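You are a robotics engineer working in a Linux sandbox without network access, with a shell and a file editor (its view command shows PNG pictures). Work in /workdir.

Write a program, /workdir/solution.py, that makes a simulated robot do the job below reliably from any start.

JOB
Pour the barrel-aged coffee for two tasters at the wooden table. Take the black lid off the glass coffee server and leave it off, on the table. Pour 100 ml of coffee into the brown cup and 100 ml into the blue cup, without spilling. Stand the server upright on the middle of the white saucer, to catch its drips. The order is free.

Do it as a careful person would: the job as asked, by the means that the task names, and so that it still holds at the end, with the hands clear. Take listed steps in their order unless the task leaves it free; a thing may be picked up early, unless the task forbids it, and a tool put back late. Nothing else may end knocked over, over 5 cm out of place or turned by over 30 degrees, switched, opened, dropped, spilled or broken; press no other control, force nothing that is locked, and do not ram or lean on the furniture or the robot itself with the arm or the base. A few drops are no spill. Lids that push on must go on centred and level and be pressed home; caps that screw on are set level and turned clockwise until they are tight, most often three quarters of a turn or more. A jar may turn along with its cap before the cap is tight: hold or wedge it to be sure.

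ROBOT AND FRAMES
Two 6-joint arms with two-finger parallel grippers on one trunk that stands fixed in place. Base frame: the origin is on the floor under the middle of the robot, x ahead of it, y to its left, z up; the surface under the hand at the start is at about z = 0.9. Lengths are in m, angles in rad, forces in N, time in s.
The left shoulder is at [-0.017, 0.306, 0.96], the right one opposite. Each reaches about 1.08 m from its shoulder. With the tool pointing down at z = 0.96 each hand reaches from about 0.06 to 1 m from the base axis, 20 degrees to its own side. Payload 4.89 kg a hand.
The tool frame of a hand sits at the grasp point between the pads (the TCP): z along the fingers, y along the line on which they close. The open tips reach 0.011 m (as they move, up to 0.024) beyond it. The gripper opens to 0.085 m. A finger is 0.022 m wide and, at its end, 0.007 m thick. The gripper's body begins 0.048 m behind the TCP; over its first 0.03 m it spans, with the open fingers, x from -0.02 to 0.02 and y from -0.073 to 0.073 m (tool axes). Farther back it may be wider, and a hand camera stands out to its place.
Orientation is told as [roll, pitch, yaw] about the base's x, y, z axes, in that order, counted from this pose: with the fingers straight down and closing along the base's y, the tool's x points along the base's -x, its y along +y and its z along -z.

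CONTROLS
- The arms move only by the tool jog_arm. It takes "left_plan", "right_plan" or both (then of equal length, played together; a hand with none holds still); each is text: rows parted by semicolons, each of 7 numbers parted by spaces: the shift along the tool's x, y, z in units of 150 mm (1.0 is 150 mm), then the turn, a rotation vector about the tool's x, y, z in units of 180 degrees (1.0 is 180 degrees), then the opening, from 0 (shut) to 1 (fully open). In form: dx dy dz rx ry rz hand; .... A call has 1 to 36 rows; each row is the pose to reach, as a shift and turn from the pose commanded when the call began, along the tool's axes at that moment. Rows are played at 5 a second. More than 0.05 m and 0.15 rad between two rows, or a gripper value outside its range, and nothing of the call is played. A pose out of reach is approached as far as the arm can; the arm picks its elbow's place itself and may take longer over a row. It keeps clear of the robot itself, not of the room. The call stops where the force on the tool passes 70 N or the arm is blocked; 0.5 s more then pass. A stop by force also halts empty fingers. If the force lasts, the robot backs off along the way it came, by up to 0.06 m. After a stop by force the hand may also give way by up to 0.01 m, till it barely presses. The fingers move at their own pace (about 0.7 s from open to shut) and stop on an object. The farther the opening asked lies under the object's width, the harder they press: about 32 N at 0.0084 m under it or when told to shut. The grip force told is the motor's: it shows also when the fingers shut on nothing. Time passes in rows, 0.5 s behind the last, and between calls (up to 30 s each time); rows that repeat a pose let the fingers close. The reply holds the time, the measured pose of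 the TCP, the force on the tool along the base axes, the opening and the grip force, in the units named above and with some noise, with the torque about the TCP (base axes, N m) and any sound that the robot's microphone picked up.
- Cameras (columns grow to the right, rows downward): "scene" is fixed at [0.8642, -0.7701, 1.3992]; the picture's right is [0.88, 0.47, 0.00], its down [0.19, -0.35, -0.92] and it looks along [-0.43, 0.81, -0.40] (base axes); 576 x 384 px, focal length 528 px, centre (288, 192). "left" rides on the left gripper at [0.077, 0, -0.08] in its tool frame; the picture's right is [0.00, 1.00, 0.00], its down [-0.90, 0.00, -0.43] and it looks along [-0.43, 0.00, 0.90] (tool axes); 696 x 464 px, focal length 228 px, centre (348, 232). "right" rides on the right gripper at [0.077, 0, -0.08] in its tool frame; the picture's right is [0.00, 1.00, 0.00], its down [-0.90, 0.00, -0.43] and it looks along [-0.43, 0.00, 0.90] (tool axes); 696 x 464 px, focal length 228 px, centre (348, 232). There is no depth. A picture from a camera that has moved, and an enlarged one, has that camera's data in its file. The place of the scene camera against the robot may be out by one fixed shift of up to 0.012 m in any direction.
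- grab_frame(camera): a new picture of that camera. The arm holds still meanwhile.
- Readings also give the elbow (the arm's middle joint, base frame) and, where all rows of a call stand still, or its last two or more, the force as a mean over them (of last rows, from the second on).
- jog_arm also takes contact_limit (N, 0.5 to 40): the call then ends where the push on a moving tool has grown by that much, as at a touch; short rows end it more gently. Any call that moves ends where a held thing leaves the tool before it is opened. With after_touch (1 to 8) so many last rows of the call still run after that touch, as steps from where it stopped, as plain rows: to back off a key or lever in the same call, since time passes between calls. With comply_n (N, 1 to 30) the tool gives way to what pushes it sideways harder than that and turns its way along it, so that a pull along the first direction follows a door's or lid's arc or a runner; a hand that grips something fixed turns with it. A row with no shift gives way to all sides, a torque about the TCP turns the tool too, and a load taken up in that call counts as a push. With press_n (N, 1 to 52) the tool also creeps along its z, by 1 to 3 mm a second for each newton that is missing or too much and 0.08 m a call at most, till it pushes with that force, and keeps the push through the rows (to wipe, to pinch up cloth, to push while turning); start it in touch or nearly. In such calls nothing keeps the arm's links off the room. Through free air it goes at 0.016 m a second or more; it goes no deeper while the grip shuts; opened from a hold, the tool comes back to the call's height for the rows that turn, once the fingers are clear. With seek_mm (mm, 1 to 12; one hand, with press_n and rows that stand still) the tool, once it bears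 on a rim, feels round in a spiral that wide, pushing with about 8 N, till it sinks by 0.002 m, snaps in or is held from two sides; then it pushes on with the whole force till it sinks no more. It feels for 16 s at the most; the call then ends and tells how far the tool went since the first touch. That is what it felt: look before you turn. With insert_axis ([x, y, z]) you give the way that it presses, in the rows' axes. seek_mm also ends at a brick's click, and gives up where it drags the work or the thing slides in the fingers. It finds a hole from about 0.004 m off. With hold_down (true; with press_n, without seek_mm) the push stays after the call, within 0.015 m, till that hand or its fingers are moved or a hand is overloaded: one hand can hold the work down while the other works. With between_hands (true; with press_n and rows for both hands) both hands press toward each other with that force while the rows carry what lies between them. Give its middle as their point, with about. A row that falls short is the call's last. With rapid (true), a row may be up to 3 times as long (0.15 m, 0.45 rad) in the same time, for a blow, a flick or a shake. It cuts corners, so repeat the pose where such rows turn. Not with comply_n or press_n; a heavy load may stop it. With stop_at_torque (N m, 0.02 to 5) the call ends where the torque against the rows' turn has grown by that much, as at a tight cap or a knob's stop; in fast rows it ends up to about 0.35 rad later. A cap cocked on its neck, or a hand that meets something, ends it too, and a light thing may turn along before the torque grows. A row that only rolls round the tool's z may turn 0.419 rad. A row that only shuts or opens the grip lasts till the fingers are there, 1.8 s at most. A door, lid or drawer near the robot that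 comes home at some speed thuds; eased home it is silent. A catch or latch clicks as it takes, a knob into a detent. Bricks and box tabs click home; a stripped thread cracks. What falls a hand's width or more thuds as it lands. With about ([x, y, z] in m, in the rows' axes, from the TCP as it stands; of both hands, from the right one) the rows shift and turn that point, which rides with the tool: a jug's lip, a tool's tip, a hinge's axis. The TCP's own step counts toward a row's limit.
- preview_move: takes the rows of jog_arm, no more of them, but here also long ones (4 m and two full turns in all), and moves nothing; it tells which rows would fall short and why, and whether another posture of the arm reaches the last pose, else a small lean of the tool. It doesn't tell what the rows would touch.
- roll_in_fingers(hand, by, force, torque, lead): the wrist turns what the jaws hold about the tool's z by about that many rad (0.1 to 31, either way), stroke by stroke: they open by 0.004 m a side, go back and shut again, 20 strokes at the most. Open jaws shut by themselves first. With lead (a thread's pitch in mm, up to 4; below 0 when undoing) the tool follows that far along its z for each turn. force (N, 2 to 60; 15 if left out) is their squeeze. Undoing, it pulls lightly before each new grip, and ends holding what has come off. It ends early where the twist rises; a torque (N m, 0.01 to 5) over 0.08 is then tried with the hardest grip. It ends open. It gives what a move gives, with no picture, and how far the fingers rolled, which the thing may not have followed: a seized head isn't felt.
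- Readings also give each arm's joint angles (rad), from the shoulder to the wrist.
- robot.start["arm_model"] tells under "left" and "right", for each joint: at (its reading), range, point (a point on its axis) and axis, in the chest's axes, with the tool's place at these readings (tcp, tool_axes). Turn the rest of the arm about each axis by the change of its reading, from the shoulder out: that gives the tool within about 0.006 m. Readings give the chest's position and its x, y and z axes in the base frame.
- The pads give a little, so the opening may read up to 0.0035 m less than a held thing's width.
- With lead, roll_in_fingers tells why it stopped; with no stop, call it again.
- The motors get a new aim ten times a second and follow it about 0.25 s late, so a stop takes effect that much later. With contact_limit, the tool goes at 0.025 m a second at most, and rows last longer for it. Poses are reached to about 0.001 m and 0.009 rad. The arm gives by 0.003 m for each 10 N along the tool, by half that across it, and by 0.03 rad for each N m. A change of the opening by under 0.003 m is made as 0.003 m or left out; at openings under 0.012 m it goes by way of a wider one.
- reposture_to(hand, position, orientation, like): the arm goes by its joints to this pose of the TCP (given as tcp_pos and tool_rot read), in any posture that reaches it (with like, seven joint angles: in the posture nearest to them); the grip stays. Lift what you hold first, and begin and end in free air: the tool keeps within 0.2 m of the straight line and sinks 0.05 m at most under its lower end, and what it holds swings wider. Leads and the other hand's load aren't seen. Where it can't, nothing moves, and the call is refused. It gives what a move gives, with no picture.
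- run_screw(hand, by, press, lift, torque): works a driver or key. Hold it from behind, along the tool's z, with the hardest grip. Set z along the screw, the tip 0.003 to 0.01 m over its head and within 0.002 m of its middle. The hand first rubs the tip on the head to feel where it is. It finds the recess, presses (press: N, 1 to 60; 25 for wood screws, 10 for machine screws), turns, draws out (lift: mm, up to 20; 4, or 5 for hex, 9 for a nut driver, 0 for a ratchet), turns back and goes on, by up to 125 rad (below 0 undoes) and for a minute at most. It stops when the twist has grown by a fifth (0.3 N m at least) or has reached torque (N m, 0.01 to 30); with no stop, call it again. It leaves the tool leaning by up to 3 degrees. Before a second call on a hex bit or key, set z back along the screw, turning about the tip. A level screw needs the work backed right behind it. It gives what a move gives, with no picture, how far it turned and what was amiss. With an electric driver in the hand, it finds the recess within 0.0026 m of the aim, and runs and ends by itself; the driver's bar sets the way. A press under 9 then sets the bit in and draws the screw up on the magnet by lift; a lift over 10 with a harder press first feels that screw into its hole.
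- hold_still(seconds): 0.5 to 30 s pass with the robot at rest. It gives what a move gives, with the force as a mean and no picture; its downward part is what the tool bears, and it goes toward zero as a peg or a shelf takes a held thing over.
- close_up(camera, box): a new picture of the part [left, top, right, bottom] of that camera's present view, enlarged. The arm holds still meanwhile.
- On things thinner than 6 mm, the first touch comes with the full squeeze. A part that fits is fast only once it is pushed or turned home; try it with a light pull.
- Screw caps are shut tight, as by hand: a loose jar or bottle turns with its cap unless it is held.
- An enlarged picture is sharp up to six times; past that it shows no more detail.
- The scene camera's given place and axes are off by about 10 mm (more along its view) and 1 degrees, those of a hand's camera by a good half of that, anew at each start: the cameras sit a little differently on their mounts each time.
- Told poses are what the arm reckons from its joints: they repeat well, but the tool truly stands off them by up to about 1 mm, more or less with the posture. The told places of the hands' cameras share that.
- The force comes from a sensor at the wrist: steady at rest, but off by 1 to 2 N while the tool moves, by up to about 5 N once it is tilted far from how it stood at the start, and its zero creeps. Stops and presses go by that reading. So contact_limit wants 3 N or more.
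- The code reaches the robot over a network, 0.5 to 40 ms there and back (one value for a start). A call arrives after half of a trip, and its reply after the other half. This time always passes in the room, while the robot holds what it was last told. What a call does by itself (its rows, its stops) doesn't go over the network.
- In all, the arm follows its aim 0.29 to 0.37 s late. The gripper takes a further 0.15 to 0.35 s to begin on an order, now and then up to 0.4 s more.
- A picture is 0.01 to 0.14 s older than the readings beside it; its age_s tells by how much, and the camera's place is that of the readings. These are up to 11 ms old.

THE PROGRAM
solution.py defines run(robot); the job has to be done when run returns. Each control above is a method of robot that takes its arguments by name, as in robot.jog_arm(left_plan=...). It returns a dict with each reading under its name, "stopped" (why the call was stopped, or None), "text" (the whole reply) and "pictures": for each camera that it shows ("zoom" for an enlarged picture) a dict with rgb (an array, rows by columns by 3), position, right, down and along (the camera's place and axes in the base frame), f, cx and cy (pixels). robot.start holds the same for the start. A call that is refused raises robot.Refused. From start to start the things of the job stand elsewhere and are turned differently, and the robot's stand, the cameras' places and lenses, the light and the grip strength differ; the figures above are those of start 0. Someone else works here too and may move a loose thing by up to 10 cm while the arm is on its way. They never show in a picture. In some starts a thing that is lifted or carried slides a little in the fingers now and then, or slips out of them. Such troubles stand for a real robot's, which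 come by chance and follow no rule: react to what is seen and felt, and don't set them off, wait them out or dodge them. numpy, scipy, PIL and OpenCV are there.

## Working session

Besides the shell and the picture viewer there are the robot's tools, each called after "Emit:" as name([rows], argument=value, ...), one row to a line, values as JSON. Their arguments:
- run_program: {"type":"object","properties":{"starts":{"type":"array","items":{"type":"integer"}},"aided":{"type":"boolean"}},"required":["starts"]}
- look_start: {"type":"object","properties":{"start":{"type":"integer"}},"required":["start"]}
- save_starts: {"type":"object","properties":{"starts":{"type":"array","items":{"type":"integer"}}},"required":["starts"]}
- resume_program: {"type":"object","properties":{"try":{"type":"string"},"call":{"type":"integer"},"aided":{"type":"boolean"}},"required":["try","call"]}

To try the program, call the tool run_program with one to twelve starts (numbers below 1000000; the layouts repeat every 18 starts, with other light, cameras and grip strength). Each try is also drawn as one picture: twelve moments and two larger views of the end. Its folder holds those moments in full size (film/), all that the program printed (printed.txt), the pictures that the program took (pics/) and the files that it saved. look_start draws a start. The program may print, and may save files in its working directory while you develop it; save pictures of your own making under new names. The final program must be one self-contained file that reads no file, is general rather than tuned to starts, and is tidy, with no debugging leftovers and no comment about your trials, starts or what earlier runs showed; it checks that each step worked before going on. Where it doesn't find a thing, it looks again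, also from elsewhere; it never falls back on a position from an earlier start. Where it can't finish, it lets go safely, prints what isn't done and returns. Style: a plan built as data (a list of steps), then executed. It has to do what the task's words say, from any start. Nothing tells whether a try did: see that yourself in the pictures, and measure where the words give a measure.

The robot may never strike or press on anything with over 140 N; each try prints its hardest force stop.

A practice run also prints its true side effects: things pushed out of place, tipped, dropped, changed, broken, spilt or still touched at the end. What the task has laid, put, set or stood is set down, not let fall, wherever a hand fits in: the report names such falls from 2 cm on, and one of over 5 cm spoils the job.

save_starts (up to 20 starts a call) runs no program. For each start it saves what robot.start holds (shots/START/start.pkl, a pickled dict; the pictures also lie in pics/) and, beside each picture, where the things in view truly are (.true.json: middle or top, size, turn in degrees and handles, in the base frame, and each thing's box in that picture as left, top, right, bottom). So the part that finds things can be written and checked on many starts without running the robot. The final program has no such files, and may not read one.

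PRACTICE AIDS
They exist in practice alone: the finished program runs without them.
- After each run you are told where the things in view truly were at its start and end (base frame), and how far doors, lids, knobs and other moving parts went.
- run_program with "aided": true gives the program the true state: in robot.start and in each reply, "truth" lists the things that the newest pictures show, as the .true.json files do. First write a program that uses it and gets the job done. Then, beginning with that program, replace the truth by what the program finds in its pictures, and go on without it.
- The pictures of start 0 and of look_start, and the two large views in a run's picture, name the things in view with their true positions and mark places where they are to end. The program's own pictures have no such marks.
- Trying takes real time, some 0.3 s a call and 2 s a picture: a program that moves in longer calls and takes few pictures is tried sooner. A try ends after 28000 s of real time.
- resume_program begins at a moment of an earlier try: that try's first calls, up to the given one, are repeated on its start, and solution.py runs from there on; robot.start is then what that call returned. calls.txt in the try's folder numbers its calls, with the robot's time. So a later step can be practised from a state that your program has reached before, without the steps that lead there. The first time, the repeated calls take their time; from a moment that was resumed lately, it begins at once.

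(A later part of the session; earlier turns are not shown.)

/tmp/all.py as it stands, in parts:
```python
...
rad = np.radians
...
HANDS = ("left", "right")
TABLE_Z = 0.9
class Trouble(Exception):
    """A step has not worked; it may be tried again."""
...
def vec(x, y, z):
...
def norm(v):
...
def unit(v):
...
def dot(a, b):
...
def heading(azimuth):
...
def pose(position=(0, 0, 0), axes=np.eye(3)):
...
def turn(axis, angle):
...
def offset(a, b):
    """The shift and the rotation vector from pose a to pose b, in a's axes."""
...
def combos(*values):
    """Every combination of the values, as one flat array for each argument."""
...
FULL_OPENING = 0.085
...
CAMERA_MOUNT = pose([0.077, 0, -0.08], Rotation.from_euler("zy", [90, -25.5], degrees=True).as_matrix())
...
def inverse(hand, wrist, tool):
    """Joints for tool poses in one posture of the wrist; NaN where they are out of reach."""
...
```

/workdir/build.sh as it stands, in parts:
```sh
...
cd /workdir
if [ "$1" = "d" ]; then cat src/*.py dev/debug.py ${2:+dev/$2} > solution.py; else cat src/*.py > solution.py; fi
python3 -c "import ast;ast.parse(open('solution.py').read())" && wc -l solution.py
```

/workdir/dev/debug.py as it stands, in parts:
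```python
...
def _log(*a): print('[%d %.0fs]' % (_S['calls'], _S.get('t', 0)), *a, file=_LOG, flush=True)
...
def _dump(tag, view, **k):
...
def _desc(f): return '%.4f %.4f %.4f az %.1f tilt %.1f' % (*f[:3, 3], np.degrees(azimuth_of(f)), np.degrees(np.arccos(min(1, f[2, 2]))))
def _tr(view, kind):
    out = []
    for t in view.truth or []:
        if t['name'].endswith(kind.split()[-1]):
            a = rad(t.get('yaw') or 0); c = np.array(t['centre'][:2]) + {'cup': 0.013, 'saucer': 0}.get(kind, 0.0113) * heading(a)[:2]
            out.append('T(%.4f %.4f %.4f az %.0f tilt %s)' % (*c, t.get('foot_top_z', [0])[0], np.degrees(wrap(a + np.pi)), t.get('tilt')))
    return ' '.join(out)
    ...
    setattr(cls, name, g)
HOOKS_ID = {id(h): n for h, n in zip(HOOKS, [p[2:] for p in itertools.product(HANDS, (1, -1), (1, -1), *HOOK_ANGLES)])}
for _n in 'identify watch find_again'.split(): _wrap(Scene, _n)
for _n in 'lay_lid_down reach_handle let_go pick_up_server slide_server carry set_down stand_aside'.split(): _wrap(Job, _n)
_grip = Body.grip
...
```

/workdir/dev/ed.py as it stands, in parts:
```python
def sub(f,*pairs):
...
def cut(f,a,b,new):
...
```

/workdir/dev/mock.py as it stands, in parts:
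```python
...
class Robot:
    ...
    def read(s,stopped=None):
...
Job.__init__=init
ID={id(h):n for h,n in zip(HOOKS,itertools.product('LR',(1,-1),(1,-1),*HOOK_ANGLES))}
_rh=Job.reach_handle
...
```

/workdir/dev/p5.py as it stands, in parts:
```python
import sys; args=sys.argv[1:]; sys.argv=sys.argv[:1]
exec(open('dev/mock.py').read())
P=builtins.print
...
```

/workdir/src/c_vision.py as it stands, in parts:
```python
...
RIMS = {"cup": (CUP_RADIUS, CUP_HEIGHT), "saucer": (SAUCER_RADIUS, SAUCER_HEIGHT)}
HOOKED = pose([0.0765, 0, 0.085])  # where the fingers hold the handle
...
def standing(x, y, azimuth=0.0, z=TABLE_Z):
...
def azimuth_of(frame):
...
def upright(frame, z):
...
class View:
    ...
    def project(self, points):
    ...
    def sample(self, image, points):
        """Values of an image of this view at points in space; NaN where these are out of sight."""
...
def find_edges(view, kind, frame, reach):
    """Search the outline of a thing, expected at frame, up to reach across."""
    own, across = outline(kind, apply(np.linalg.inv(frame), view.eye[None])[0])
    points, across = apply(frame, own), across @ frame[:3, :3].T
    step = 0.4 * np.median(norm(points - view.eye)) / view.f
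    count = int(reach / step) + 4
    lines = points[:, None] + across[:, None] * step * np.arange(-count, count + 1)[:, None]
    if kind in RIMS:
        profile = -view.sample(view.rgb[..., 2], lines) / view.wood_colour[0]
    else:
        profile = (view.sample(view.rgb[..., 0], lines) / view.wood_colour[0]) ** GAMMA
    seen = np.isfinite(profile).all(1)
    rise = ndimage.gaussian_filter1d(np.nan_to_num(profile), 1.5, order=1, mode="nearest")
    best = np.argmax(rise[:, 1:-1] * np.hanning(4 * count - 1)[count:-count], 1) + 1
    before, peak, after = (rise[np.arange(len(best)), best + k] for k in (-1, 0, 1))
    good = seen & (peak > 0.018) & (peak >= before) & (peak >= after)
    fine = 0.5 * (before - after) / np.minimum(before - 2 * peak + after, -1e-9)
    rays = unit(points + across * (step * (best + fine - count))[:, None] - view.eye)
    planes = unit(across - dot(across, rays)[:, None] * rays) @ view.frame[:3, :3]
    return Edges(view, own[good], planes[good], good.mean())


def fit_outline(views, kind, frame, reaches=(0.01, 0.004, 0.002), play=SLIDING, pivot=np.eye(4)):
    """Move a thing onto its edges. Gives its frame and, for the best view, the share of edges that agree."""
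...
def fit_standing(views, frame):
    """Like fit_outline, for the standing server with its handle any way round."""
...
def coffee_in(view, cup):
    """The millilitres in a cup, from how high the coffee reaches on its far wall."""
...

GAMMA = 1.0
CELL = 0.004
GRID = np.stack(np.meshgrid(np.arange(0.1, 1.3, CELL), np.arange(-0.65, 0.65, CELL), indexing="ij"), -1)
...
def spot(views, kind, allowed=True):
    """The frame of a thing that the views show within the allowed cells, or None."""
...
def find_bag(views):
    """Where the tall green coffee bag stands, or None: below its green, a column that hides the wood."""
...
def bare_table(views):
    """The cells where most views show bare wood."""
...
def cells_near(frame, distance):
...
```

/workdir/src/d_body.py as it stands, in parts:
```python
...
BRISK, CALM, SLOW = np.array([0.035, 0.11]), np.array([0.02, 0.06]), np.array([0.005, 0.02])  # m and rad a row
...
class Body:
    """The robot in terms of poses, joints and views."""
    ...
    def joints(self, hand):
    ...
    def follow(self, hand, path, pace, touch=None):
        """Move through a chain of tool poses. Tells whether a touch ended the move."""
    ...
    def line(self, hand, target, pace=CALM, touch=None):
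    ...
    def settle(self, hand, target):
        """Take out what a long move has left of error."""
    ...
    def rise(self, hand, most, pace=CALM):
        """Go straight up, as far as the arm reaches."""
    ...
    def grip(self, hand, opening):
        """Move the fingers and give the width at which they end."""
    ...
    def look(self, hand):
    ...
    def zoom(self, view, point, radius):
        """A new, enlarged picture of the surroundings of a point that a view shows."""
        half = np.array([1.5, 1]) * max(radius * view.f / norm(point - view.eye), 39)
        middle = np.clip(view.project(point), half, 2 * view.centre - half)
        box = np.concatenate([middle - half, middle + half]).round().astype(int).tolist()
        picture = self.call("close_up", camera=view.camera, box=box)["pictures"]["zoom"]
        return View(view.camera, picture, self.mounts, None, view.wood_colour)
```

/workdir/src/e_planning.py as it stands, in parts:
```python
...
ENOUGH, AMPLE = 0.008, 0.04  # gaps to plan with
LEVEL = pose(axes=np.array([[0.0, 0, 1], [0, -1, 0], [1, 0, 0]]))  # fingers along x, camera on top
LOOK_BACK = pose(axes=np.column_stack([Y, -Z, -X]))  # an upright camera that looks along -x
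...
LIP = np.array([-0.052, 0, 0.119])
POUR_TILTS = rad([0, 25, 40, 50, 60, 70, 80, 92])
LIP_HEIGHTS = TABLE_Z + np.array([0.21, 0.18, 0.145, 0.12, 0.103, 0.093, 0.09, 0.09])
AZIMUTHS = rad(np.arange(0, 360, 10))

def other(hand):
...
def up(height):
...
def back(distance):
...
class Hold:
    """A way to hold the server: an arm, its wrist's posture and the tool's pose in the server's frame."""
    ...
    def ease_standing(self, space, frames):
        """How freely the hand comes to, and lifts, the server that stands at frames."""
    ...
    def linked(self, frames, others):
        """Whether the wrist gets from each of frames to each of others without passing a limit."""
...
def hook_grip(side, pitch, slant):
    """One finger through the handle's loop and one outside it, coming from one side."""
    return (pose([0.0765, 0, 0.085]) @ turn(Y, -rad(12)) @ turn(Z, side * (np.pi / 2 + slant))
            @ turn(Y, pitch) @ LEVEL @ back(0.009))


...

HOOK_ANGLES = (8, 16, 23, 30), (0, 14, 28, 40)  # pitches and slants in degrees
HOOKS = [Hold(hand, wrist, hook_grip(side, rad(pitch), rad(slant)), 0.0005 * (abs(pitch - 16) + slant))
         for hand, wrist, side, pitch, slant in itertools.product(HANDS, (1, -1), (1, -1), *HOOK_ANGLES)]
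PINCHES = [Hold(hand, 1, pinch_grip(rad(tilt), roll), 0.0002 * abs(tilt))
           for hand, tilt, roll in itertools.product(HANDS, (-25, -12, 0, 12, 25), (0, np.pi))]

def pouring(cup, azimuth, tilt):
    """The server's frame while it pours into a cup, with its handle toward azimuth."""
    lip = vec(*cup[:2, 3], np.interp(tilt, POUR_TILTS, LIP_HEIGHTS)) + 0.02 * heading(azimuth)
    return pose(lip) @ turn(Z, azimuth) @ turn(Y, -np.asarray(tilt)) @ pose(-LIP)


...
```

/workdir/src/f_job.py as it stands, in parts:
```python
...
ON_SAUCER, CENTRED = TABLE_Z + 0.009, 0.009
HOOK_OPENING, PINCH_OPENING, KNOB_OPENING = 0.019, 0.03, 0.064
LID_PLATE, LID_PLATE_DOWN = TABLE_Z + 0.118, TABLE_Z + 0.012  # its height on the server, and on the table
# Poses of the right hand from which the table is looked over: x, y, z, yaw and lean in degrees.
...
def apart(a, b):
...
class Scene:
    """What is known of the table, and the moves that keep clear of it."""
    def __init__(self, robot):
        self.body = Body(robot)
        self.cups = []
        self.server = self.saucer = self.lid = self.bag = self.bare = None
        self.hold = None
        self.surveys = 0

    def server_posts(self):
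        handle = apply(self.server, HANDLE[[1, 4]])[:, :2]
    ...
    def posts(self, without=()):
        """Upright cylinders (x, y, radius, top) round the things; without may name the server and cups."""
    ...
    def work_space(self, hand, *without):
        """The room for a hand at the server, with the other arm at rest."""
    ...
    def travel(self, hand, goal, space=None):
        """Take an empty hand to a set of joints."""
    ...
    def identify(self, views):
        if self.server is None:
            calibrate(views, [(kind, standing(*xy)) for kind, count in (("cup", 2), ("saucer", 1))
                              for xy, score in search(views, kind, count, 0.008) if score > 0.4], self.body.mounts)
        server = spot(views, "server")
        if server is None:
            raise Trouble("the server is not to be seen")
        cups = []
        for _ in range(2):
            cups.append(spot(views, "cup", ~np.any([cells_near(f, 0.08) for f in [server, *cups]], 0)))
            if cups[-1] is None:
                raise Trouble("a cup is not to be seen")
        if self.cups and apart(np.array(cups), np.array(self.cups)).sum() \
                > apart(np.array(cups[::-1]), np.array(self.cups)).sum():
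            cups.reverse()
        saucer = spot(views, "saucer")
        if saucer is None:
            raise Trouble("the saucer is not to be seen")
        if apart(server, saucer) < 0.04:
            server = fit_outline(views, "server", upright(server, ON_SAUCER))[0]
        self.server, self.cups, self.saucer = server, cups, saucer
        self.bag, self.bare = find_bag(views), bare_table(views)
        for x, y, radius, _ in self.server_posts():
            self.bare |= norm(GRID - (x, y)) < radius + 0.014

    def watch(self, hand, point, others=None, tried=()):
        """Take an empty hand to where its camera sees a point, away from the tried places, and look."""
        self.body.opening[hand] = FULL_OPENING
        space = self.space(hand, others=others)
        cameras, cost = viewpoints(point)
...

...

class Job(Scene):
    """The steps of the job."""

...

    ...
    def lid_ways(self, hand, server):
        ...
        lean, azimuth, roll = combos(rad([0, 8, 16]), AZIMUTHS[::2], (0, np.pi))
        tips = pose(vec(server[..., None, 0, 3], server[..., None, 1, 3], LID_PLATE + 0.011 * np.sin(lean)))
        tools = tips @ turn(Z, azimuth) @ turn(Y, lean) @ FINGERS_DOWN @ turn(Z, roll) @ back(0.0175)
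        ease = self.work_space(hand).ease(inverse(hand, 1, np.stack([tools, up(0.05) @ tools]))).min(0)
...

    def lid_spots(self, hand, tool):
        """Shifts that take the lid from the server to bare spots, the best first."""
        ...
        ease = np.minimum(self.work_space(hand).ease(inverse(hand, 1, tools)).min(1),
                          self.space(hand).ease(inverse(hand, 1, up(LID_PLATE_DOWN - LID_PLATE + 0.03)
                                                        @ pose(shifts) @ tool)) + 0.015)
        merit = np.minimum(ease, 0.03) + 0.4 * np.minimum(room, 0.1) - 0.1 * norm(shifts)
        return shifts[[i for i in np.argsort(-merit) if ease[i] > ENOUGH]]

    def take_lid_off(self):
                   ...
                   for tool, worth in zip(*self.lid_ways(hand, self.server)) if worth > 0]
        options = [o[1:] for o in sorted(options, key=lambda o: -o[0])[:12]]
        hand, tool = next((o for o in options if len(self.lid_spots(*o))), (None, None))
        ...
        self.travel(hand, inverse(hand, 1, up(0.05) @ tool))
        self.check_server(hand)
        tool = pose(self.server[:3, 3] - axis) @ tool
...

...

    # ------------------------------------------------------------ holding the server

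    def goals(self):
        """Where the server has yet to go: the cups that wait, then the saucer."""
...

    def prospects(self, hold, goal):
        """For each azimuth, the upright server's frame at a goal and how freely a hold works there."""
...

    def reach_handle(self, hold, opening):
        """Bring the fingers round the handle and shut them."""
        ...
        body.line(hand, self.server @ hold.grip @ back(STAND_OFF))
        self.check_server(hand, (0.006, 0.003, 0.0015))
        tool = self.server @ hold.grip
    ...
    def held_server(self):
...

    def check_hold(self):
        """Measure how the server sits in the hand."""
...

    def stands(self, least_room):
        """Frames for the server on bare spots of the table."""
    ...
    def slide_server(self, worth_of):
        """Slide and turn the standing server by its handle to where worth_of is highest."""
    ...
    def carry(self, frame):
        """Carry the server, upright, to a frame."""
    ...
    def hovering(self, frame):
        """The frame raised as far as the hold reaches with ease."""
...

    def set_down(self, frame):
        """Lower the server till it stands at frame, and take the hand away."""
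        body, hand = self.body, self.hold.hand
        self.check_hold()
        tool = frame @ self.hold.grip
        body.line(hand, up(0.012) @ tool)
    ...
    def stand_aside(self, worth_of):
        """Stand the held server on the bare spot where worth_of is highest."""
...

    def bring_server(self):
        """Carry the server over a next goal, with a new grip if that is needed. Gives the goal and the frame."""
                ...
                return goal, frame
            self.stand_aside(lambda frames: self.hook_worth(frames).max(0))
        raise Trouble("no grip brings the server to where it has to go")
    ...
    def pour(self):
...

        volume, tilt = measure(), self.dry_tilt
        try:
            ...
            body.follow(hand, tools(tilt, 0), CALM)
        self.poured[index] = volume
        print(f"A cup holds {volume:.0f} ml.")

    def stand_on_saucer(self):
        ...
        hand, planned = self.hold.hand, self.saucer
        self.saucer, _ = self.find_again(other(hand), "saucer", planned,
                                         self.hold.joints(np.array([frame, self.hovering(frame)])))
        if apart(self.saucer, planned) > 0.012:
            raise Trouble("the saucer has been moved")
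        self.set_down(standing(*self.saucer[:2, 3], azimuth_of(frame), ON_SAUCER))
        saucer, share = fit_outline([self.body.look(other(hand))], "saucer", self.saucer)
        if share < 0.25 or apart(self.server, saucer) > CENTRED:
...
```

```bash
cd /workdir; export OMP_NUM_THREADS=1 OPENBLAS_NUM_THREADS=1; cat > /tmp/e.py <<'EOF'
exec(open('dev/ed.py').read())
sub('src/c_vision.py','''(view.sample(view.rgb[..., 0], lines) / view.wood_colour[0]) ** GAMMA''','view.sample(view.rgb[..., 0], lines) / view.wood_colour[0]','GAMMA = 1.0\n','')
sub('src/d_body.py','''        half = np.array([1.5, 1]) * max(radius * view.f / norm(point - view.eye), 39)
        middle = np.clip(view.project(point), half, 2 * view.centre - half)
''','''        middle = view.project(point)
        extent = np.abs(view.project(point + radius * view.frame[:3, :2].T) - middle).max()
        half = np.array([1.5, 1]) * max(extent, 39)
        middle = np.clip(middle, half, 2 * view.centre - half)
''')
sub('src/e_planning.py','''LIP_HEIGHTS = TABLE_Z + np.array([0.21, 0.18, 0.145, 0.12, 0.103, 0.093, 0.09, 0.09])
''','''LIP_HEIGHTS = np.array([0.21, 0.18, 0.145, 0.12, 0.103, 0.093, 0.09, 0.09])
''','''    return (pose([0.0765, 0, 0.085]) @ turn(Y, -rad(12)) @ turn(Z, side * (np.pi / 2 + slant))
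            @ turn(Y, pitch) @ LEVEL @ back(0.009))
''','''    return HOOKED @ turn(Y, -rad(12)) @ turn(Z, side * (np.pi / 2 + slant)) @ turn(Y, pitch) @ LEVEL @ back(0.009)
''')
cut('src/e_planning.py','HOOK_ANGLES =','PINCHES =','''# The more a hook slants, the more the server tends to roll in it.
HOOKS = {slant: [Hold(hand, wrist, hook_grip(side, rad(pitch), rad(slant)), 0.0005 * abs(pitch - 16))
                 for hand, wrist, side, pitch in itertools.product(HANDS, (1, -1), (1, -1), (0, 8, 16, 23, 30))]
         for slant in (0, 12, 24, 36)}
''')
s=open('src/e_planning.py').read(); s=s[:s.index('def pouring(')]+'''def beside_cup(cup, azimuth, lift):
    """The upright server's frame before it pours into a cup, with its handle toward azimuth."""
    lip = vec(*cup[:2, 3], TABLE_Z + LIP_HEIGHTS[0] + lift) + 0.02 * heading(azimuth)
    return pose(lip) @ turn(Z, azimuth) @ pose(-LIP)


def tilted(frame, tilts):
    """The server's frames as it tips from frame, with its lip sinking straight down."""
    sink = LIP_HEIGHTS[0] - np.interp(tilts, POUR_TILTS, LIP_HEIGHTS)
    return frame[..., None, :, :] @ pose(LIP - sink[:, None] * Z) @ turn(Y, -tilts) @ pose(-LIP)


def viewpoints(point):
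    """Camera poses that have a point in their picture, and what each costs in the picture's worth."""
    azimuth, elevation, distance, roll, aim = combos(rad(np.arange(0, 360, 20)), rad([36, 47, 58, 69]),
                                                     [0.25, 0.33, 0.43, 0.55], rad([0, 90, 180, 270]), np.arange(4))
    aside, down = rad([[0, 32, -32, 0], [0, 10, 10, 28]])[:, aim]
    cameras = (pose(point) @ turn(Z, azimuth) @ turn(Y, -elevation) @ pose(distance[:, None] * X)
               @ LOOK_BACK @ turn(Z, roll) @ turn(X, -down) @ turn(Y, aside))
    return cameras, 0.06 * distance + 0.03 * np.abs(elevation - rad(50)) + 0.005 * (aim > 0)


def in_sight(eyes, points, centres, radii):
    """For each eye, the share of the points that no ball hides."""
    rays, balls = points - eyes[:, None], centres - eyes[:, None]
    along = unit(rays) @ np.swapaxes(balls, 1, 2)
    hides = (dot(balls, balls)[:, None] - along ** 2 < radii ** 2) & (along > 0) & (along < norm(rays)[..., None])
    return 1 - hides.any(-1).mean(-1)
'''
open('src/e_planning.py','w').write(s)
F='src/f_job.py'
sub(F,'''        self.surveys = 0
''','''        self.surveys = 0
        self.poor_eyes = []  # places from which a camera did not get what it was after
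''','server = fit_outline(views, "server", upright(server, ON_SAUCER))[0]','server = fit_standing(views, upright(server, ON_SAUCER))[0]',
'''        self.bag, self.bare = find_bag(views), bare_table(views)
''','''        self.lid = spot(views, "lid", ~np.any([cells_near(f, 0.07) for f in [server, *cups]], 0)) \\
            if self.lid_taken else None
        self.bag, self.bare = find_bag(views), bare_table(views)
''','''        self.hold = None
        self.surveys''','''        self.hold, self.lid_taken = None, False
        self.surveys''',
'LID_PLATE, LID_PLATE_DOWN = TABLE_Z + 0.118, TABLE_Z + 0.012  # its height on the server, and on the table','LID_SEAT, LID_PLATE = 0.106, 0.012  # how high the lid sits on the server, and its plate over its foot',
'''        tips = pose(vec(server[..., None, 0, 3], server[..., None, 1, 3], LID_PLATE + 0.011 * np.sin(lean)))
''','''        tips = pose(server[..., None, :3, 3] + (LID_SEAT + LID_PLATE + 0.011 * np.sin(lean))[:, None] * Z)
''','''                          self.space(hand).ease(inverse(hand, 1, up(LID_PLATE_DOWN - LID_PLATE + 0.03)
                                                        @ pose(shifts) @ tool)) + 0.015)
''','''                          self.space(hand).ease(inverse(hand, 1, pose(shifts + (0.03 - LID_SEAT) * Z) @ tool)) + 0.015)
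''')
cut(F,'    def watch(','class Job(','''    def lookouts(self, hand, kind, frame, others=None):
        """Joints from which a hand's camera sees a cup or the saucer, the best first, and how much each sees."""
        radius, height = RIMS[kind]
        space = replace(self.space(hand, others=others), opening=FULL_OPENING)
        cameras, cost = (np.concatenate([a, a]) for a in viewpoints(frame[:3, 3] + height * Z))
        q = inverse(hand, np.repeat([1, -1], len(cost) // 2), cameras @ np.linalg.inv(CAMERA_MOUNT))
        ease = space.ease(q)
        q, eyes, cost, ease = (a[ease > 0.025] for a in (q, cameras[:, :3, 3], cost, ease))
        tall = [(x, y, z, r) for x, y, r, top in space.posts[2:] for z in np.arange(TABLE_Z + 0.07, top, 0.04)]
        balls = np.vstack([np.column_stack([space.centres, space.radii]), *tall])
        rim = frame[:3, 3] + height * Z + 0.8 * radius * heading(AZIMUTHS[::3])
        sight = in_sight(eyes, rim, balls[:, :3], balls[:, 3])
        for eye in self.poor_eyes:
            sight[norm(eyes - eye) < 0.13] *= 0.6
        merit = np.minimum(ease, 0.05) + 0.1 * sight - cost - 0.002 * norm(q - self.body.joints(hand))
        return q[np.argsort(-merit)], sight[np.argsort(-merit)]

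    def watch(self, hand, kind, frame, others=None):
        """Take an empty hand to where its camera sees a thing, and look."""
        self.body.opening[hand] = FULL_OPENING
        for q in self.lookouts(hand, kind, frame, others)[0][:40:8]:
            try:
                self.travel(hand, q)
            except NoWay:
                continue
            return self.body.look(hand)
        raise Trouble(f"the {hand} hand finds no place to look from")

    def find_again(self, hand, kind, frame, others=None, allowed=True):
        """Look at a thing, if need be from several sides. Gives its frame and the last view."""
        views = []
        for _ in range(3):
            views.append(self.watch(hand, kind, frame, others))
            found, share = fit_outline(views[-1:], kind, frame)
            if share < 0.45:
                found = spot(views, kind, cells_near(frame, 0.16) & allowed)
            if found is not None:
                return found, views[-1]
            self.poor_eyes.append(views[-1].eye)
        raise Trouble(f"the {kind} is not to be seen")

    def check_server(self, hand):
        """Measure the standing server from where the hand is."""
        frame, share = fit_standing([self.body.look(hand)], self.server)
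        if share < 0.25 or apart(frame, self.server) > 0.015 or abs(offset(frame, self.server)[5]) > 0.25:
            raise Trouble("the server is not where it was")
        self.server = frame


''')
cut(F,'        options = [o[1:] for o in sorted','    # ------------------------------------------------------------ holding','''        for _, hand, tool in sorted(options, key=lambda option: -option[0])[:12]:
            for shift in self.lid_spots(hand, tool)[:1]:
                self.grasp_lid(hand, tool)
                self.lay_lid_down(hand, shift)
                return
        raise Trouble("there is no way to take the lid off")

    def grasp_lid(self, hand, tool):
        body, seat = self.body, up(LID_SEAT) @ self.server
        body.opening[hand] = KNOB_OPENING
        self.travel(hand, inverse(hand, 1, up(0.05) @ tool))
        lid, share = fit_outline([body.look(hand)], "lid", seat)
        if share < 0.35 or apart(lid, seat) > 0.015:
            raise Trouble("the lid is not where it was")
        tool = pose(lid[:3, 3] - seat[:3, 3]) @ tool
        body.line(hand, up(0.012) @ tool)
        body.settle(hand, up(0.012) @ tool)
        touched = body.line(hand, up(-0.008) @ tool, SLOW, touch=4)
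        if not touched or abs(body.tool(hand)[2, 3] - tool[2, 3]) > 0.008:
            raise Trouble("the lid was not felt on the server")
        body.shift(hand, 0.004 * Z)
        if not 0.04 < body.grip(hand, 0) < 0.05:
            body.grip(hand, KNOB_OPENING)
            raise Trouble("the knob is not between the fingers")
        self.lid_taken = True

    def lay_lid_down(self, hand, shift):
        body, taken = self.body, self.body.tool(hand)
        laid = pose(shift - LID_SEAT * Z) @ taken
        body.follow(hand, np.array([up(0.03) @ taken, up(0.03) @ pose(shift) @ taken, up(0.02) @ laid]), CALM)
        body.line(hand, up(-0.02) @ laid, SLOW, touch=4)
        body.grip(hand, KNOB_OPENING)
        body.rise(hand, 0.12)
        self.lid = spot([body.look(hand)], "lid", cells_near(pose(shift) @ self.server, 0.03))
        if self.lid is None:
            raise Trouble("the lid is not seen on the table")

''')
cut(F,'    def prospects(','    def reach_handle(','''    def next_goals(self):
        return self.goals()[:-1] or ["saucer"]

    def prospects(self, hold, goal):
        """Frames for the upright server at a goal, and how freely a hold works at each."""
        if goal == "saucer":
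            frames = standing(*self.saucer[:2, 3], AZIMUTHS, ON_SAUCER)
            return frames, hold.ease_standing(self.work_space(hold.hand), frames)
        azimuth, lift = combos(AZIMUTHS, [0, 0.025])
        frames = beside_cup(self.cups[goal], azimuth, lift)
        q = hold.joints(tilted(frames, POUR_TILTS))
        smooth = (np.abs(np.diff(q, axis=1)) < 0.9).all((1, 2))
        ease = self.work_space(hold.hand, goal).ease(q, hold.grip).min(1)
        return frames, np.where(smooth, np.minimum(ease, np.where(lift > 0, ENOUGH + 0.05 * ease, 1)), -1)

    def hooks(self):
        """The least slanted hooks among which one serves a next goal."""
        for hooks in HOOKS.values():
            if any(self.prospects(hold, goal)[1].max() > ENOUGH for hold in hooks for goal in self.next_goals()):
                return hooks
        raise Trouble("no hand reaches to where the server has to go")

    def hook_worth(self, hooks, frames):
        """For each hook and each frame of the standing server: the goals it would serve, plus its ease."""
        worth = np.full((len(hooks), len(frames)), -1.0)
        for row, hold in zip(worth, hooks):
            taking = hold.ease_standing(self.work_space(hold.hand), frames)
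            if taking.max() > ENOUGH:
                eases = np.array([np.where(hold.linked(frames, there), ease, -1).max(-1)
                                  for there, ease in (self.prospects(hold, goal) for goal in self.goals())])
                served = eases > ENOUGH
                served[-1] = served.all(0)
                tightest = np.minimum(taking, np.where(served, eases, AMPLE).min(0)).clip(max=AMPLE)
                row[:] = np.where(taking > ENOUGH, served.sum(0) + 0.1 + tightest - hold.cost, -1)
        return worth

    def best_worth(self, frames):
        return self.hook_worth(self.hooks(), frames).max(0)

''')
sub(F,'self.check_server(hand, (0.006, 0.003, 0.0015))','self.check_server(hand)','self.stand_aside(lambda frames: self.hook_worth(frames).max(0))','self.stand_aside(self.best_worth)')
cut(F,'    def check_hold(','    def stands(','''    def check_hold(self, *views):
        """Measure how the server sits in the hand, by its own camera or in further views. Tells if it was seen."""
        hand = self.hold.hand
        for view in (self.body.look(hand), *views):
            frame, share = fit_held(view, self.held_server())
            if share > 0.33:
                self.hold = replace(self.hold, grip=np.linalg.inv(frame) @ self.body.tool(hand))
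                return True
        return False

    def pick_up_server(self):
        hooks = self.hooks() + HOOKS[0]
        if self.hook_worth(hooks, self.server[None]).max() < 0:
            self.slide_server(self.best_worth)
        worth = self.hook_worth(hooks, self.server[None])[:, 0]
        if worth.max() < 0:
            raise Trouble("no hand gets at the handle")
        hold = hooks[np.argmax(worth)]
        self.reach_handle(hold, HOOK_OPENING)
        self.hold = hold
        self.body.shift(hold.hand, 0.015 * Z, SLOW)
        self.body.rise(hold.hand, 0.085)
        self.check_hold()

''')
sub(F,'''    def set_down(self, frame):
        """Lower the server till it stands at frame, and take the hand away."""
        body, hand = self.body, self.hold.hand
        self.check_hold()
''','''    def set_down(self, frame, *views):
        """Lower the server till it stands at frame, and take the hand away."""
        body, hand = self.body, self.hold.hand
        self.check_hold(*views)
''')
cut(F,'    def bring_server(','        volume, tilt = measure()','''    def busy_joints(self, goal, frame):
        """Joints that the holding arm goes through in its work at a goal."""
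        frames = np.array([frame, self.hovering(frame)]) if goal == "saucer" else tilted(frame, POUR_TILTS[::2])
        q = self.hold.joints(frames)
        return np.vstack([q[np.isfinite(q[:, 0])], self.body.joints(self.hold.hand)][:1 + np.isnan(q).all()])

    def stations(self):
        """Next goals and frames that the present hold serves; first those that the other hand can watch."""
        hold, now, options, hidden = self.hold, self.held_server(), [], []
        for goal in self.next_goals():
            frames, ease = self.prospects(hold, goal)
            merit = np.minimum(ease, 0.05) - 0.004 * norm(hold.joints(frames) - self.body.joints(hold.hand))
            options += [(merit[i], goal, frames[i]) for i in np.flatnonzero(ease > ENOUGH / 2)
                        if hold.linked(now, frames[i:i + 1])[0]]
        for _, goal, frame in sorted(options, key=lambda option: -option[0])[:16]:
            thing = ("saucer", self.saucer) if goal == "saucer" else ("cup", self.cups[goal])
            sight = self.lookouts(other(hold.hand), *thing, self.busy_joints(goal, frame))[1][:1].sum()
            if sight > 0.7 or goal == "saucer":
                yield goal, frame
            else:
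                hidden.append((sight, goal, frame))
        for _, goal, frame in sorted(hidden, key=lambda option: -option[0]):
            yield goal, frame

    def bring_server(self):
        """Carry the server over a next goal, with a new grip if that is needed. Gives the goal and the frame."""
        for _ in range(3):
            if self.hold is None:
                self.pick_up_server()
            for goal, frame in itertools.islice(self.stations(), 6):
                try:
                    self.carry(self.hovering(frame) if goal == "saucer" else frame)
                except NoWay:
                    continue
                return goal, frame
            self.stand_aside(self.best_worth)
        raise Trouble("no grip brings the server to where it has to go")

    # ------------------------------------------------------------ pouring and the saucer

    def pour(self):
        """Pour a portion into one of the cups that wait, while the other hand watches the level."""
        index, frame = self.bring_server()
        body, hand, planned = self.body, self.hold.hand, self.cups[index]
        cup, view = self.find_again(other(hand), "cup", planned, self.busy_joints(index, frame),
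                                    ~cells_near(self.cups[1 - index], 0.06))
        self.cups[index] = cup
        if apart(cup, planned) > 0.012:
            raise Trouble("the cup has been moved")
        frame = pose(cup[:3, 3] - planned[:3, 3]) @ frame
        self.poor_eyes.append(view.eye)
        if not self.check_hold(view):
            raise Trouble("the server is not seen in the hand")

        def tools(start, end, count=20):
            return tilted(frame, np.linspace(start, end, count)) @ self.hold.grip

        def measure():
            return coffee_in(body.zoom(view, cup[:3, 3] + 0.05 * Z, 0.06), cup)

''')
sub(F,'''        self.poured[index] = volume
''','''        self.poured[index], self.poor_eyes = volume, []
''','''        self.saucer, _ = self.find_again(other(hand), "saucer", planned,
                                         self.hold.joints(np.array([frame, self.hovering(frame)])))
''','''        self.saucer, view = self.find_again(other(hand), "saucer", planned, self.busy_joints("saucer", frame))
''','azimuth_of(frame), ON_SAUCER))\n        saucer','azimuth_of(frame), ON_SAUCER), view)\n        saucer',
'''        q = self.hold.joints(frames)
        return np.vstack([q[np.isfinite(q[:, 0])], self.body.joints(self.hold.hand)][:1 + np.isnan(q).all()])
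''','''        q = self.hold.joints(frames)
        return np.where(np.isfinite(q), q, self.body.joints(self.hold.hand))
''')
sub('dev/mock.py','''ID={id(h):n for h,n in zip(HOOKS,itertools.product('LR',(1,-1),(1,-1),*HOOK_ANGLES))}''','''ID={id(h):n+(sl,) for sl in HOOKS for h,n in zip(HOOKS[sl],itertools.product('LR',(1,-1),(1,-1),(0,8,16,23,30)))}
fit_held=lambda v,f:(f,1.0); fit_standing=lambda v,f:(f,1.0); spot=lambda v,k,a:standing(*GRID[a].mean(0))
Body.wait=lambda s,t:None
_lo=Scene.lookouts
def lo(s,*a):
    r=_lo(s,*a); s._sight=r[1][:1].sum(); return r
Scene.lookouts=lo
_w=Scene.watch
def w(s,h,kind,*a):
    r=_w(s,h,kind,*a); R.log.append('%s%.1f'%(kind[0],s._sight)); return r
Scene.watch=w
_ca=Job.carry
def ca(s,f):
    _ca(s,f)
    if f[2,3]>1.005: R.log.append('HIGH')
Job.carry=ca''')
sub('dev/debug.py','''HOOKS_ID = {id(h): n for h, n in zip(HOOKS, [p[2:] for p in itertools.product(HANDS, (1, -1), (1, -1), *HOOK_ANGLES)])}''','''HOOKS_ID = {id(h): n[2:] + (sl,) for sl in HOOKS for h, n in zip(HOOKS[sl], itertools.product(HANDS, (1, -1), (1, -1), (0, 8, 16, 23, 30)))}
def _outer(name, tag):
    f = globals()[name]
    def g(views, frame):
        _S['quiet'] = True; r, share = f(views, frame); _S['quiet'] = False
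        v = views[-1] if isinstance(views, list) else views; n = len(views) if isinstance(views, list) else 1
        if n == 1 or share > 0.3: _log(tag, v.camera, n, _desc(r), 'share %.2f' % share, 'moved', (offset(frame, r)[:3] * 1000).round(1), np.degrees(offset(frame, r)[3:]).round(1), _tr(v, 'server'))
        if n == 1: _dump('server', v, kind='server', before=frame, after=r)
        return r, share
    globals()[name] = g
_outer('fit_held', 'held'); _outer('fit_standing', 'stands')''',"'identify watch find_again'","'identify watch'","'lay_lid_down reach","'grasp_lid lay_lid_down reach","{'cup': 0.013, 'saucer': 0}","{'cup': 0.013, 'saucer': 0, 'lid': 0}")
EOF
python3 /tmp/e.py; (python3 dev/mock.py 0 1 2 3 4 5 6 7 8 > /tmp/m1 2>&1 & python3 dev/mock.py 9 10 11 12 13 14 15 16 17 > /tmp/m2 2>&1; wait); cat /tmp/m1 /tmp/m2
```

```text
0 13s calls 65 rows 898 gap -18 ('R', 1, -1, 23, 0) c1.0 99 ml. c1.0 99 ml. s0.4 Done.
1 8s calls 67 rows 916 gap -18 ('L', -1, 1, 16, 0) c0.9 99 ml. HIGH c0.7 99 ml. s0.4 Done.
2 14s calls 87 rows 1091 gap -18 ('R', -1, 1, 16, 0) c1.0 99 ml. c1.0 99 ml. ('L', 1, 1, 30, 0) s0.4 Done.
3 16s calls 85 rows 1122 gap -18 ('R', 1, 1, 30, 0) c0.9 99 ml. ('L', -1, 1, 16, 0) HIGH c0.6 99 ml. s0.5 Done.
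4 10s calls 67 rows 900 gap -19 ('R', -1, 1, 23, 0) c1.0 99 ml. c1.0 99 ml. s0.3 Done.
5 7s calls 71 rows 937 gap -18 ('L', -1, 1, 16, 0) c1.0 99 ml. c1.0 99 ml. s0.4 Done.
6 8s calls 67 rows 921 gap -18 ('R', 1, 1, 23, 0) c1.0 99 ml. c1.0 99 ml. s0.4 Done.
7 14s calls 84 rows 1093 gap -18 ('L', -1, -1, 16, 0) c1.0 99 ml. ('R', 1, -1, 16, 0) HIGH c0.7 99 ml. s0.3 Done.
8 11s calls 69 rows 876 gap -18 ('R', -1, 1, 16, 0) c1.0 99 ml. c1.0 99 ml. s0.4 Done.
9 15s calls 67 rows 872 gap -18 ('R', 1, 1, 23, 0) c0.8 99 ml. c1.0 99 ml. s0.5 Done.
10 10s calls 69 rows 916 gap -18 ('L', 1, -1, 30, 0) c1.0 99 ml. c1.0 99 ml. s0.4 Done.
11 131s calls 334 rows 3268 gap -16 pinch left ('R', -1, -1, 8, 0) c0.3 99 ml. ('R', 1, 1, 8, 24) Could not pour 100 ml into the other cup: no grip brings the server to where it has to go. ('R', 1, 1, 8, 24) Could not pour 100 ml into the other cup: no grip brings the server to where it has to go. ('R', 1, 1, 8, 24) Could not pour 100 ml into the other cup: no grip brings the server to where it has to go. ('R', 1, 1, 8, 24) Could not pour 100 ml into the other cup: no grip brings the server to where it has to go. ('R', 1, 1, 8, 24) Could not pour 100 ml into the other cup: no grip brings the server to where it has to go. Not done: pour 100 ml into the other cup; stand the server on the middle of the saucer; take the hands clear.
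12 11s calls 70 rows 898 gap -18 ('R', -1, 1, 16, 0) c1.0 99 ml. c1.0 99 ml. s0.5 Done.
13 15s calls 87 rows 1116 gap -18 ('R', 1, -1, 30, 0) c1.0 99 ml. c1.0 99 ml. ('L', -1, 1, 0, 12) s0.4 Done.
14 10s calls 83 rows 1067 gap -17 ('L', 1, 1, 23, 0) c1.0 99 ml. HIGH c0.8 99 ml. ('R', -1, 1, 23, 0) s0.4 Done.
15 9s calls 70 rows 898 gap -18 ('L', -1, 1, 16, 0) c1.0 99 ml. c1.0 99 ml. s0.4 Done.
16 10s calls 69 rows 910 gap -18 ('R', 1, 1, 23, 0) c1.0 99 ml. c1.0 99 ml. s0.4 Done.
17 6s calls 73 rows 1001 gap -18 ('L', 1, 1, 30, 0) HIGH c1.0 99 ml. HIGH c1.0 99 ml. s0.3 Done.
```

```bash
cd /workdir && wc -l src/*.py dev/*.py && cat src/a_geometry.py src/b_arm.py
```

```text
    92 src/a_geometry.py
   101 src/b_arm.py
   359 src/c_vision.py
   117 src/d_body.py
   157 src/e_planning.py
   561 src/f_job.py
    34 src/g_plan.py
   142 dev/base.py
   179 dev/core.py
    82 dev/debug.py
     7 dev/ed.py
    31 dev/fitmodel.py
    22 dev/layouts.py
     7 dev/lv.py
    17 dev/mini.py
    91 dev/mock.py
    10 dev/mont.py
    58 dev/p1.py
     7 dev/p2.py
    14 dev/p3.py
    17 dev/p4.py
    16 dev/p5.py
    17 dev/rect.py
    24 dev/show.py
    18 dev/summ.py
    36 dev/survey1.py
     8 dev/t1.py
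    31 dev/v1.py
    14 dev/v2.py
    16 dev/v3.py
    15 dev/v4.py
    22 dev/v5.py
    18 dev/vol.py
    32 dev/wall.py
    17 dev/wall2.py
    21 dev/x1.py
    26 dev/x2.py
    16 dev/x3.py
    13 dev/x4.py
    29 dev/x5.py
    15 dev/y1.py
    40 dev/y2.py
  2549 total
"""Take the lid off a coffee server, pour 100 ml into each of two cups, stand the server on a saucer.

Lengths are in m, angles in rad, poses are 4x4 matrices in the base frame.
"""
import itertools
import math
from dataclasses import dataclass, field, replace
from functools import cached_property

import cv2
import numpy as np
from scipy import ndimage
from scipy.optimize import least_squares
from scipy.spatial.transform import Rotation

rad = np.radians
X, Y, Z = np.eye(3)
HANDS = ("left", "right")
TABLE_Z = 0.9


class Trouble(Exception):
    """A step has not worked; it may be tried again."""


class NoWay(Trouble):
    """No clear way was found; nothing has moved."""


# ---------------------------------------------------------------- geometry

def vec(x, y, z):
    return np.stack(np.broadcast_arrays(x, y, z), -1).astype(float)


def norm(v):
    return np.linalg.norm(v, axis=-1)


def unit(v):
    return v / np.maximum(norm(v), 1e-12)[..., None]


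def dot(a, b):
    return (a * b).sum(-1)


def heading(azimuth):
    return vec(np.cos(azimuth), np.sin(azimuth), 0)


def wrap(angle):
    return (angle + np.pi) % (2 * np.pi) - np.pi


def pose(position=(0, 0, 0), axes=np.eye(3)):
    position = np.asarray(position, float)
    out = np.zeros(np.broadcast_shapes(position.shape[:-1], axes.shape[:-2]) + (4, 4))
    out[..., :3, :3], out[..., :3, 3], out[..., 3, 3] = axes, position, 1
    return out


def turn(axis, angle):
    vectors = np.asarray(angle, float)[..., None] * axis
    axes = Rotation.from_rotvec(vectors.reshape(-1, 3)).as_matrix()
    return pose(axes=axes.reshape(vectors.shape[:-1] + (3, 3)))


def nudge(six):
    """The pose for a shift and a rotation vector."""
    return pose(six[:3], Rotation.from_rotvec(six[3:]).as_matrix())


def offset(a, b):
    """The shift and the rotation vector from pose a to pose b, in a's axes."""
    step = np.linalg.inv(a) @ b
    return np.concatenate([step[..., :3, 3], Rotation.from_matrix(step[..., :3, :3]).as_rotvec()], -1)


def apply(frame, points):
    return points @ np.swapaxes(frame[..., :3, :3], -1, -2) + frame[..., None, :3, 3]


def combos(*values):
    """Every combination of the values, as one flat array for each argument."""
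    return [a.ravel() for a in np.meshgrid(*values, indexing="ij")]


def between(a, b, count):
    return np.array([a @ nudge(offset(a, b) * t) for t in np.linspace(0, 1, count)])


# ---------------------------------------------------------------- the arms
# Joints are the six that move. The left arm is the mirror image of the right one.

SHOULDER = np.array([0.06, -0.42, 0.96])
UPPER_ARM, FOREARM, WRIST_SIDE, WRIST_LINK, TOOL_LENGTH = 0.425, 0.392, 0.134, 0.1, 0.242
JOINT_LOW = np.array([-0.5, -0.85, 0.1, -1.13, -2.93, -3.03])
JOINT_HIGH = np.array([2.0, 1.6, 2.8, 4.7, 2.93, 3.03])
MIRROR = {"left": np.array([1, -1, 1]), "right": np.array([1, 1, 1])}
FULL_OPENING = 0.085
FINGERS_DOWN = pose(axes=np.diag([-1.0, 1.0, -1.0]))
CAMERA_MOUNT = pose([0.077, 0, -0.08], Rotation.from_euler("zy", [90, -25.5], degrees=True).as_matrix())

# Resting joints for the two postures of the wrist: +1 suits a steep hand, -1 a level one.
REST = {1: np.array([-0.3, -0.45, 1.55, 1.1, 1.57, 0.0]),
        -1: np.array([-0.3, -0.45, 1.55, -0.6, -1.57, 0.0])}
CROSSING = {wrist: np.array([-0.3, -0.45, 1.55, 0.3, 0.35 * wrist, 0.0]) for wrist in REST}
JOINT_SPREAD = np.array([0.3, 0.3, 0.35, 0.5, 0.5, 0.7])

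# Balls (x, y, z, radius) that cover the hand in its tool frame, with the fingers shut.
HAND_BALLS = np.array([
    [0, 0, -0.255, 0.046], [0, 0, -0.21, 0.044], [0, 0, -0.165, 0.044], [0, 0, -0.125, 0.042],
    [0.085, 0, -0.095, 0.027], [0.055, 0, -0.115, 0.015], [-0.044, 0, -0.118, 0.022],
    [-0.044, 0, -0.098, 0.022], [0, 0, -0.085, 0.034], [0, 0.04, -0.062, 0.022], [0, -0.04, -0.062, 0.022],
    [0, 0.022, -0.03, 0.018], [0, -0.022, -0.03, 0.018], [0, 0, 0.006, 0.019], [0, 0, 0.006, 0.019]])
FINGER_TRAVEL = np.outer([0] * 9 + [0.15, -0.15, 0.4, -0.4, 0.5, -0.5], Y)  # of these balls, for each m of opening
LIMB_RADII = np.repeat([0.056, 0.058, 0.04, 0.044], [7, 3, 9, 6])
ARM_RADII = np.concatenate([LIMB_RADII, HAND_BALLS[:, 3]])


def skeleton(q):
    """Elbow, three wrist points, the arm plane's normal and the tool's x and z, for a right arm."""
    q0, q1, q2, q3, q4, q5 = np.moveaxis(q, -1, 0)[..., None]
    out, normal = heading(q0[..., 0]), heading(q0[..., 0] + np.pi / 2)
    link = np.cos(q1 + q2 - q3) * out - np.sin(q1 + q2 - q3) * Z
    elbow = SHOULDER + UPPER_ARM * (np.sin(q1) * out + np.cos(q1) * Z)
    wrist1 = elbow + FOREARM * (np.sin(q1 + q2) * out + np.cos(q1 + q2) * Z)
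    wrist2 = wrist1 + WRIST_SIDE * normal
    z = np.cos(q4) * normal + np.sin(q4) * np.cross(normal, link)
    x = -np.cos(q5) * link - np.sin(q5) * np.cross(z, link)
    return elbow, wrist1, wrist2, wrist2 + WRIST_LINK * link, normal, x, z


def forward(hand, q):
    *_, wrist3, _, x, z = (v * MIRROR[hand] for v in skeleton(q))
    return pose(wrist3 + TOOL_LENGTH * z, np.stack([x, np.cross(z, x), z], -1))


def joint_room(q):
    """How far the joints are from their limits and from the wrist's singular posture."""
    return np.minimum(np.minimum(q - JOINT_LOW, JOINT_HIGH - q).min(-1), np.abs(q[..., 4]) - 0.25)


def within_range(q, wrist):
    return np.where(((joint_room(q) > 0) & (q[..., 4] * wrist > 0))[..., None], q, np.nan)


def inverse(hand, wrist, tool):
    """Joints for tool poses in one posture of the wrist; NaN where they are out of reach."""
    x, z, tcp = (tool[..., :3, i] * MIRROR[hand] for i in (0, 2, 3))
    wrist3 = tcp - TOOL_LENGTH * z - SHOULDER
    with np.errstate(invalid="ignore", divide="ignore"):
        q0 = np.arctan2(wrist3[..., 1], wrist3[..., 0]) - np.arcsin(WRIST_SIDE / norm(wrist3[..., :2]))
        out, normal = heading(q0), heading(q0 + np.pi / 2)
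        q4 = wrist * np.arccos(dot(z, normal))
        link = np.cross(z, normal) / np.sin(q4)[..., None]
        q5 = np.arctan2(-dot(x, np.cross(z, link)), -dot(x, link))
        wrist1 = wrist3 - WRIST_LINK * link
        ahead, high = dot(wrist1, out), wrist1[..., 2]
        q2 = np.arccos((ahead ** 2 + high ** 2 - UPPER_ARM ** 2 - FOREARM ** 2) / (2 * UPPER_ARM * FOREARM))
        q1 = np.arctan2(ahead, high) - np.arctan2(FOREARM * np.sin(q2), UPPER_ARM + FOREARM * np.cos(q2))
        q3 = wrap(q1 + q2 - np.arctan2(dot(link, out), link[..., 2])) + np.pi / 2
    return within_range(np.stack([q0, q1, q2, q3, q4, q5], -1), wrist)


def arm_balls(hand, q, opening):
    """Centres of the balls that cover an arm, matching ARM_RADII."""
    elbow, wrist1, wrist2, wrist3, normal, _, _ = skeleton(q)
    limbs = [(SHOULDER + 0.138 * normal, elbow + 0.138 * normal, 7),
             (elbow + 0.02 * normal, elbow + 0.14 * normal, 3),
             (elbow + 0.007 * normal, wrist1 + 0.007 * normal, 9),
             (wrist1 - 0.012 * normal, wrist2 - 0.035 * normal, 3),
             (wrist2 - 0.15 * (wrist3 - wrist2), wrist3, 3)]
    centres = np.concatenate([np.linspace(a, b, n, axis=-2) for a, b, n in limbs], -2) * MIRROR[hand]
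    return np.concatenate([centres, apply(forward(hand, q), HAND_BALLS[:, :3] + opening * FINGER_TRAVEL)], -2)


def ball_gap(centres, radii, others, other_radii):
    """The narrowest gap between two sets of balls."""
    squares = (dot(centres, centres)[..., None] + dot(others, others)[..., None, :]
               - 2 * centres @ np.swapaxes(others, -1, -2))
    return (np.sqrt(np.maximum(squares, 0)) - radii[:, None] - other_radii).min((-2, -1))


def post_gap(centres, radii, posts):
    """The narrowest gap between balls and upright cylinders (x, y, radius, top)."""
    aside = norm(centres[..., None, :2] - posts[:, :2]) - posts[:, 2]
    above = centres[..., None, 2] - posts[:, 3]
    gap = np.hypot(np.maximum(aside, 0), np.maximum(above, 0)) + np.minimum(np.maximum(aside, above), 0)
    return (gap - radii[:, None]).min((-2, -1))
```

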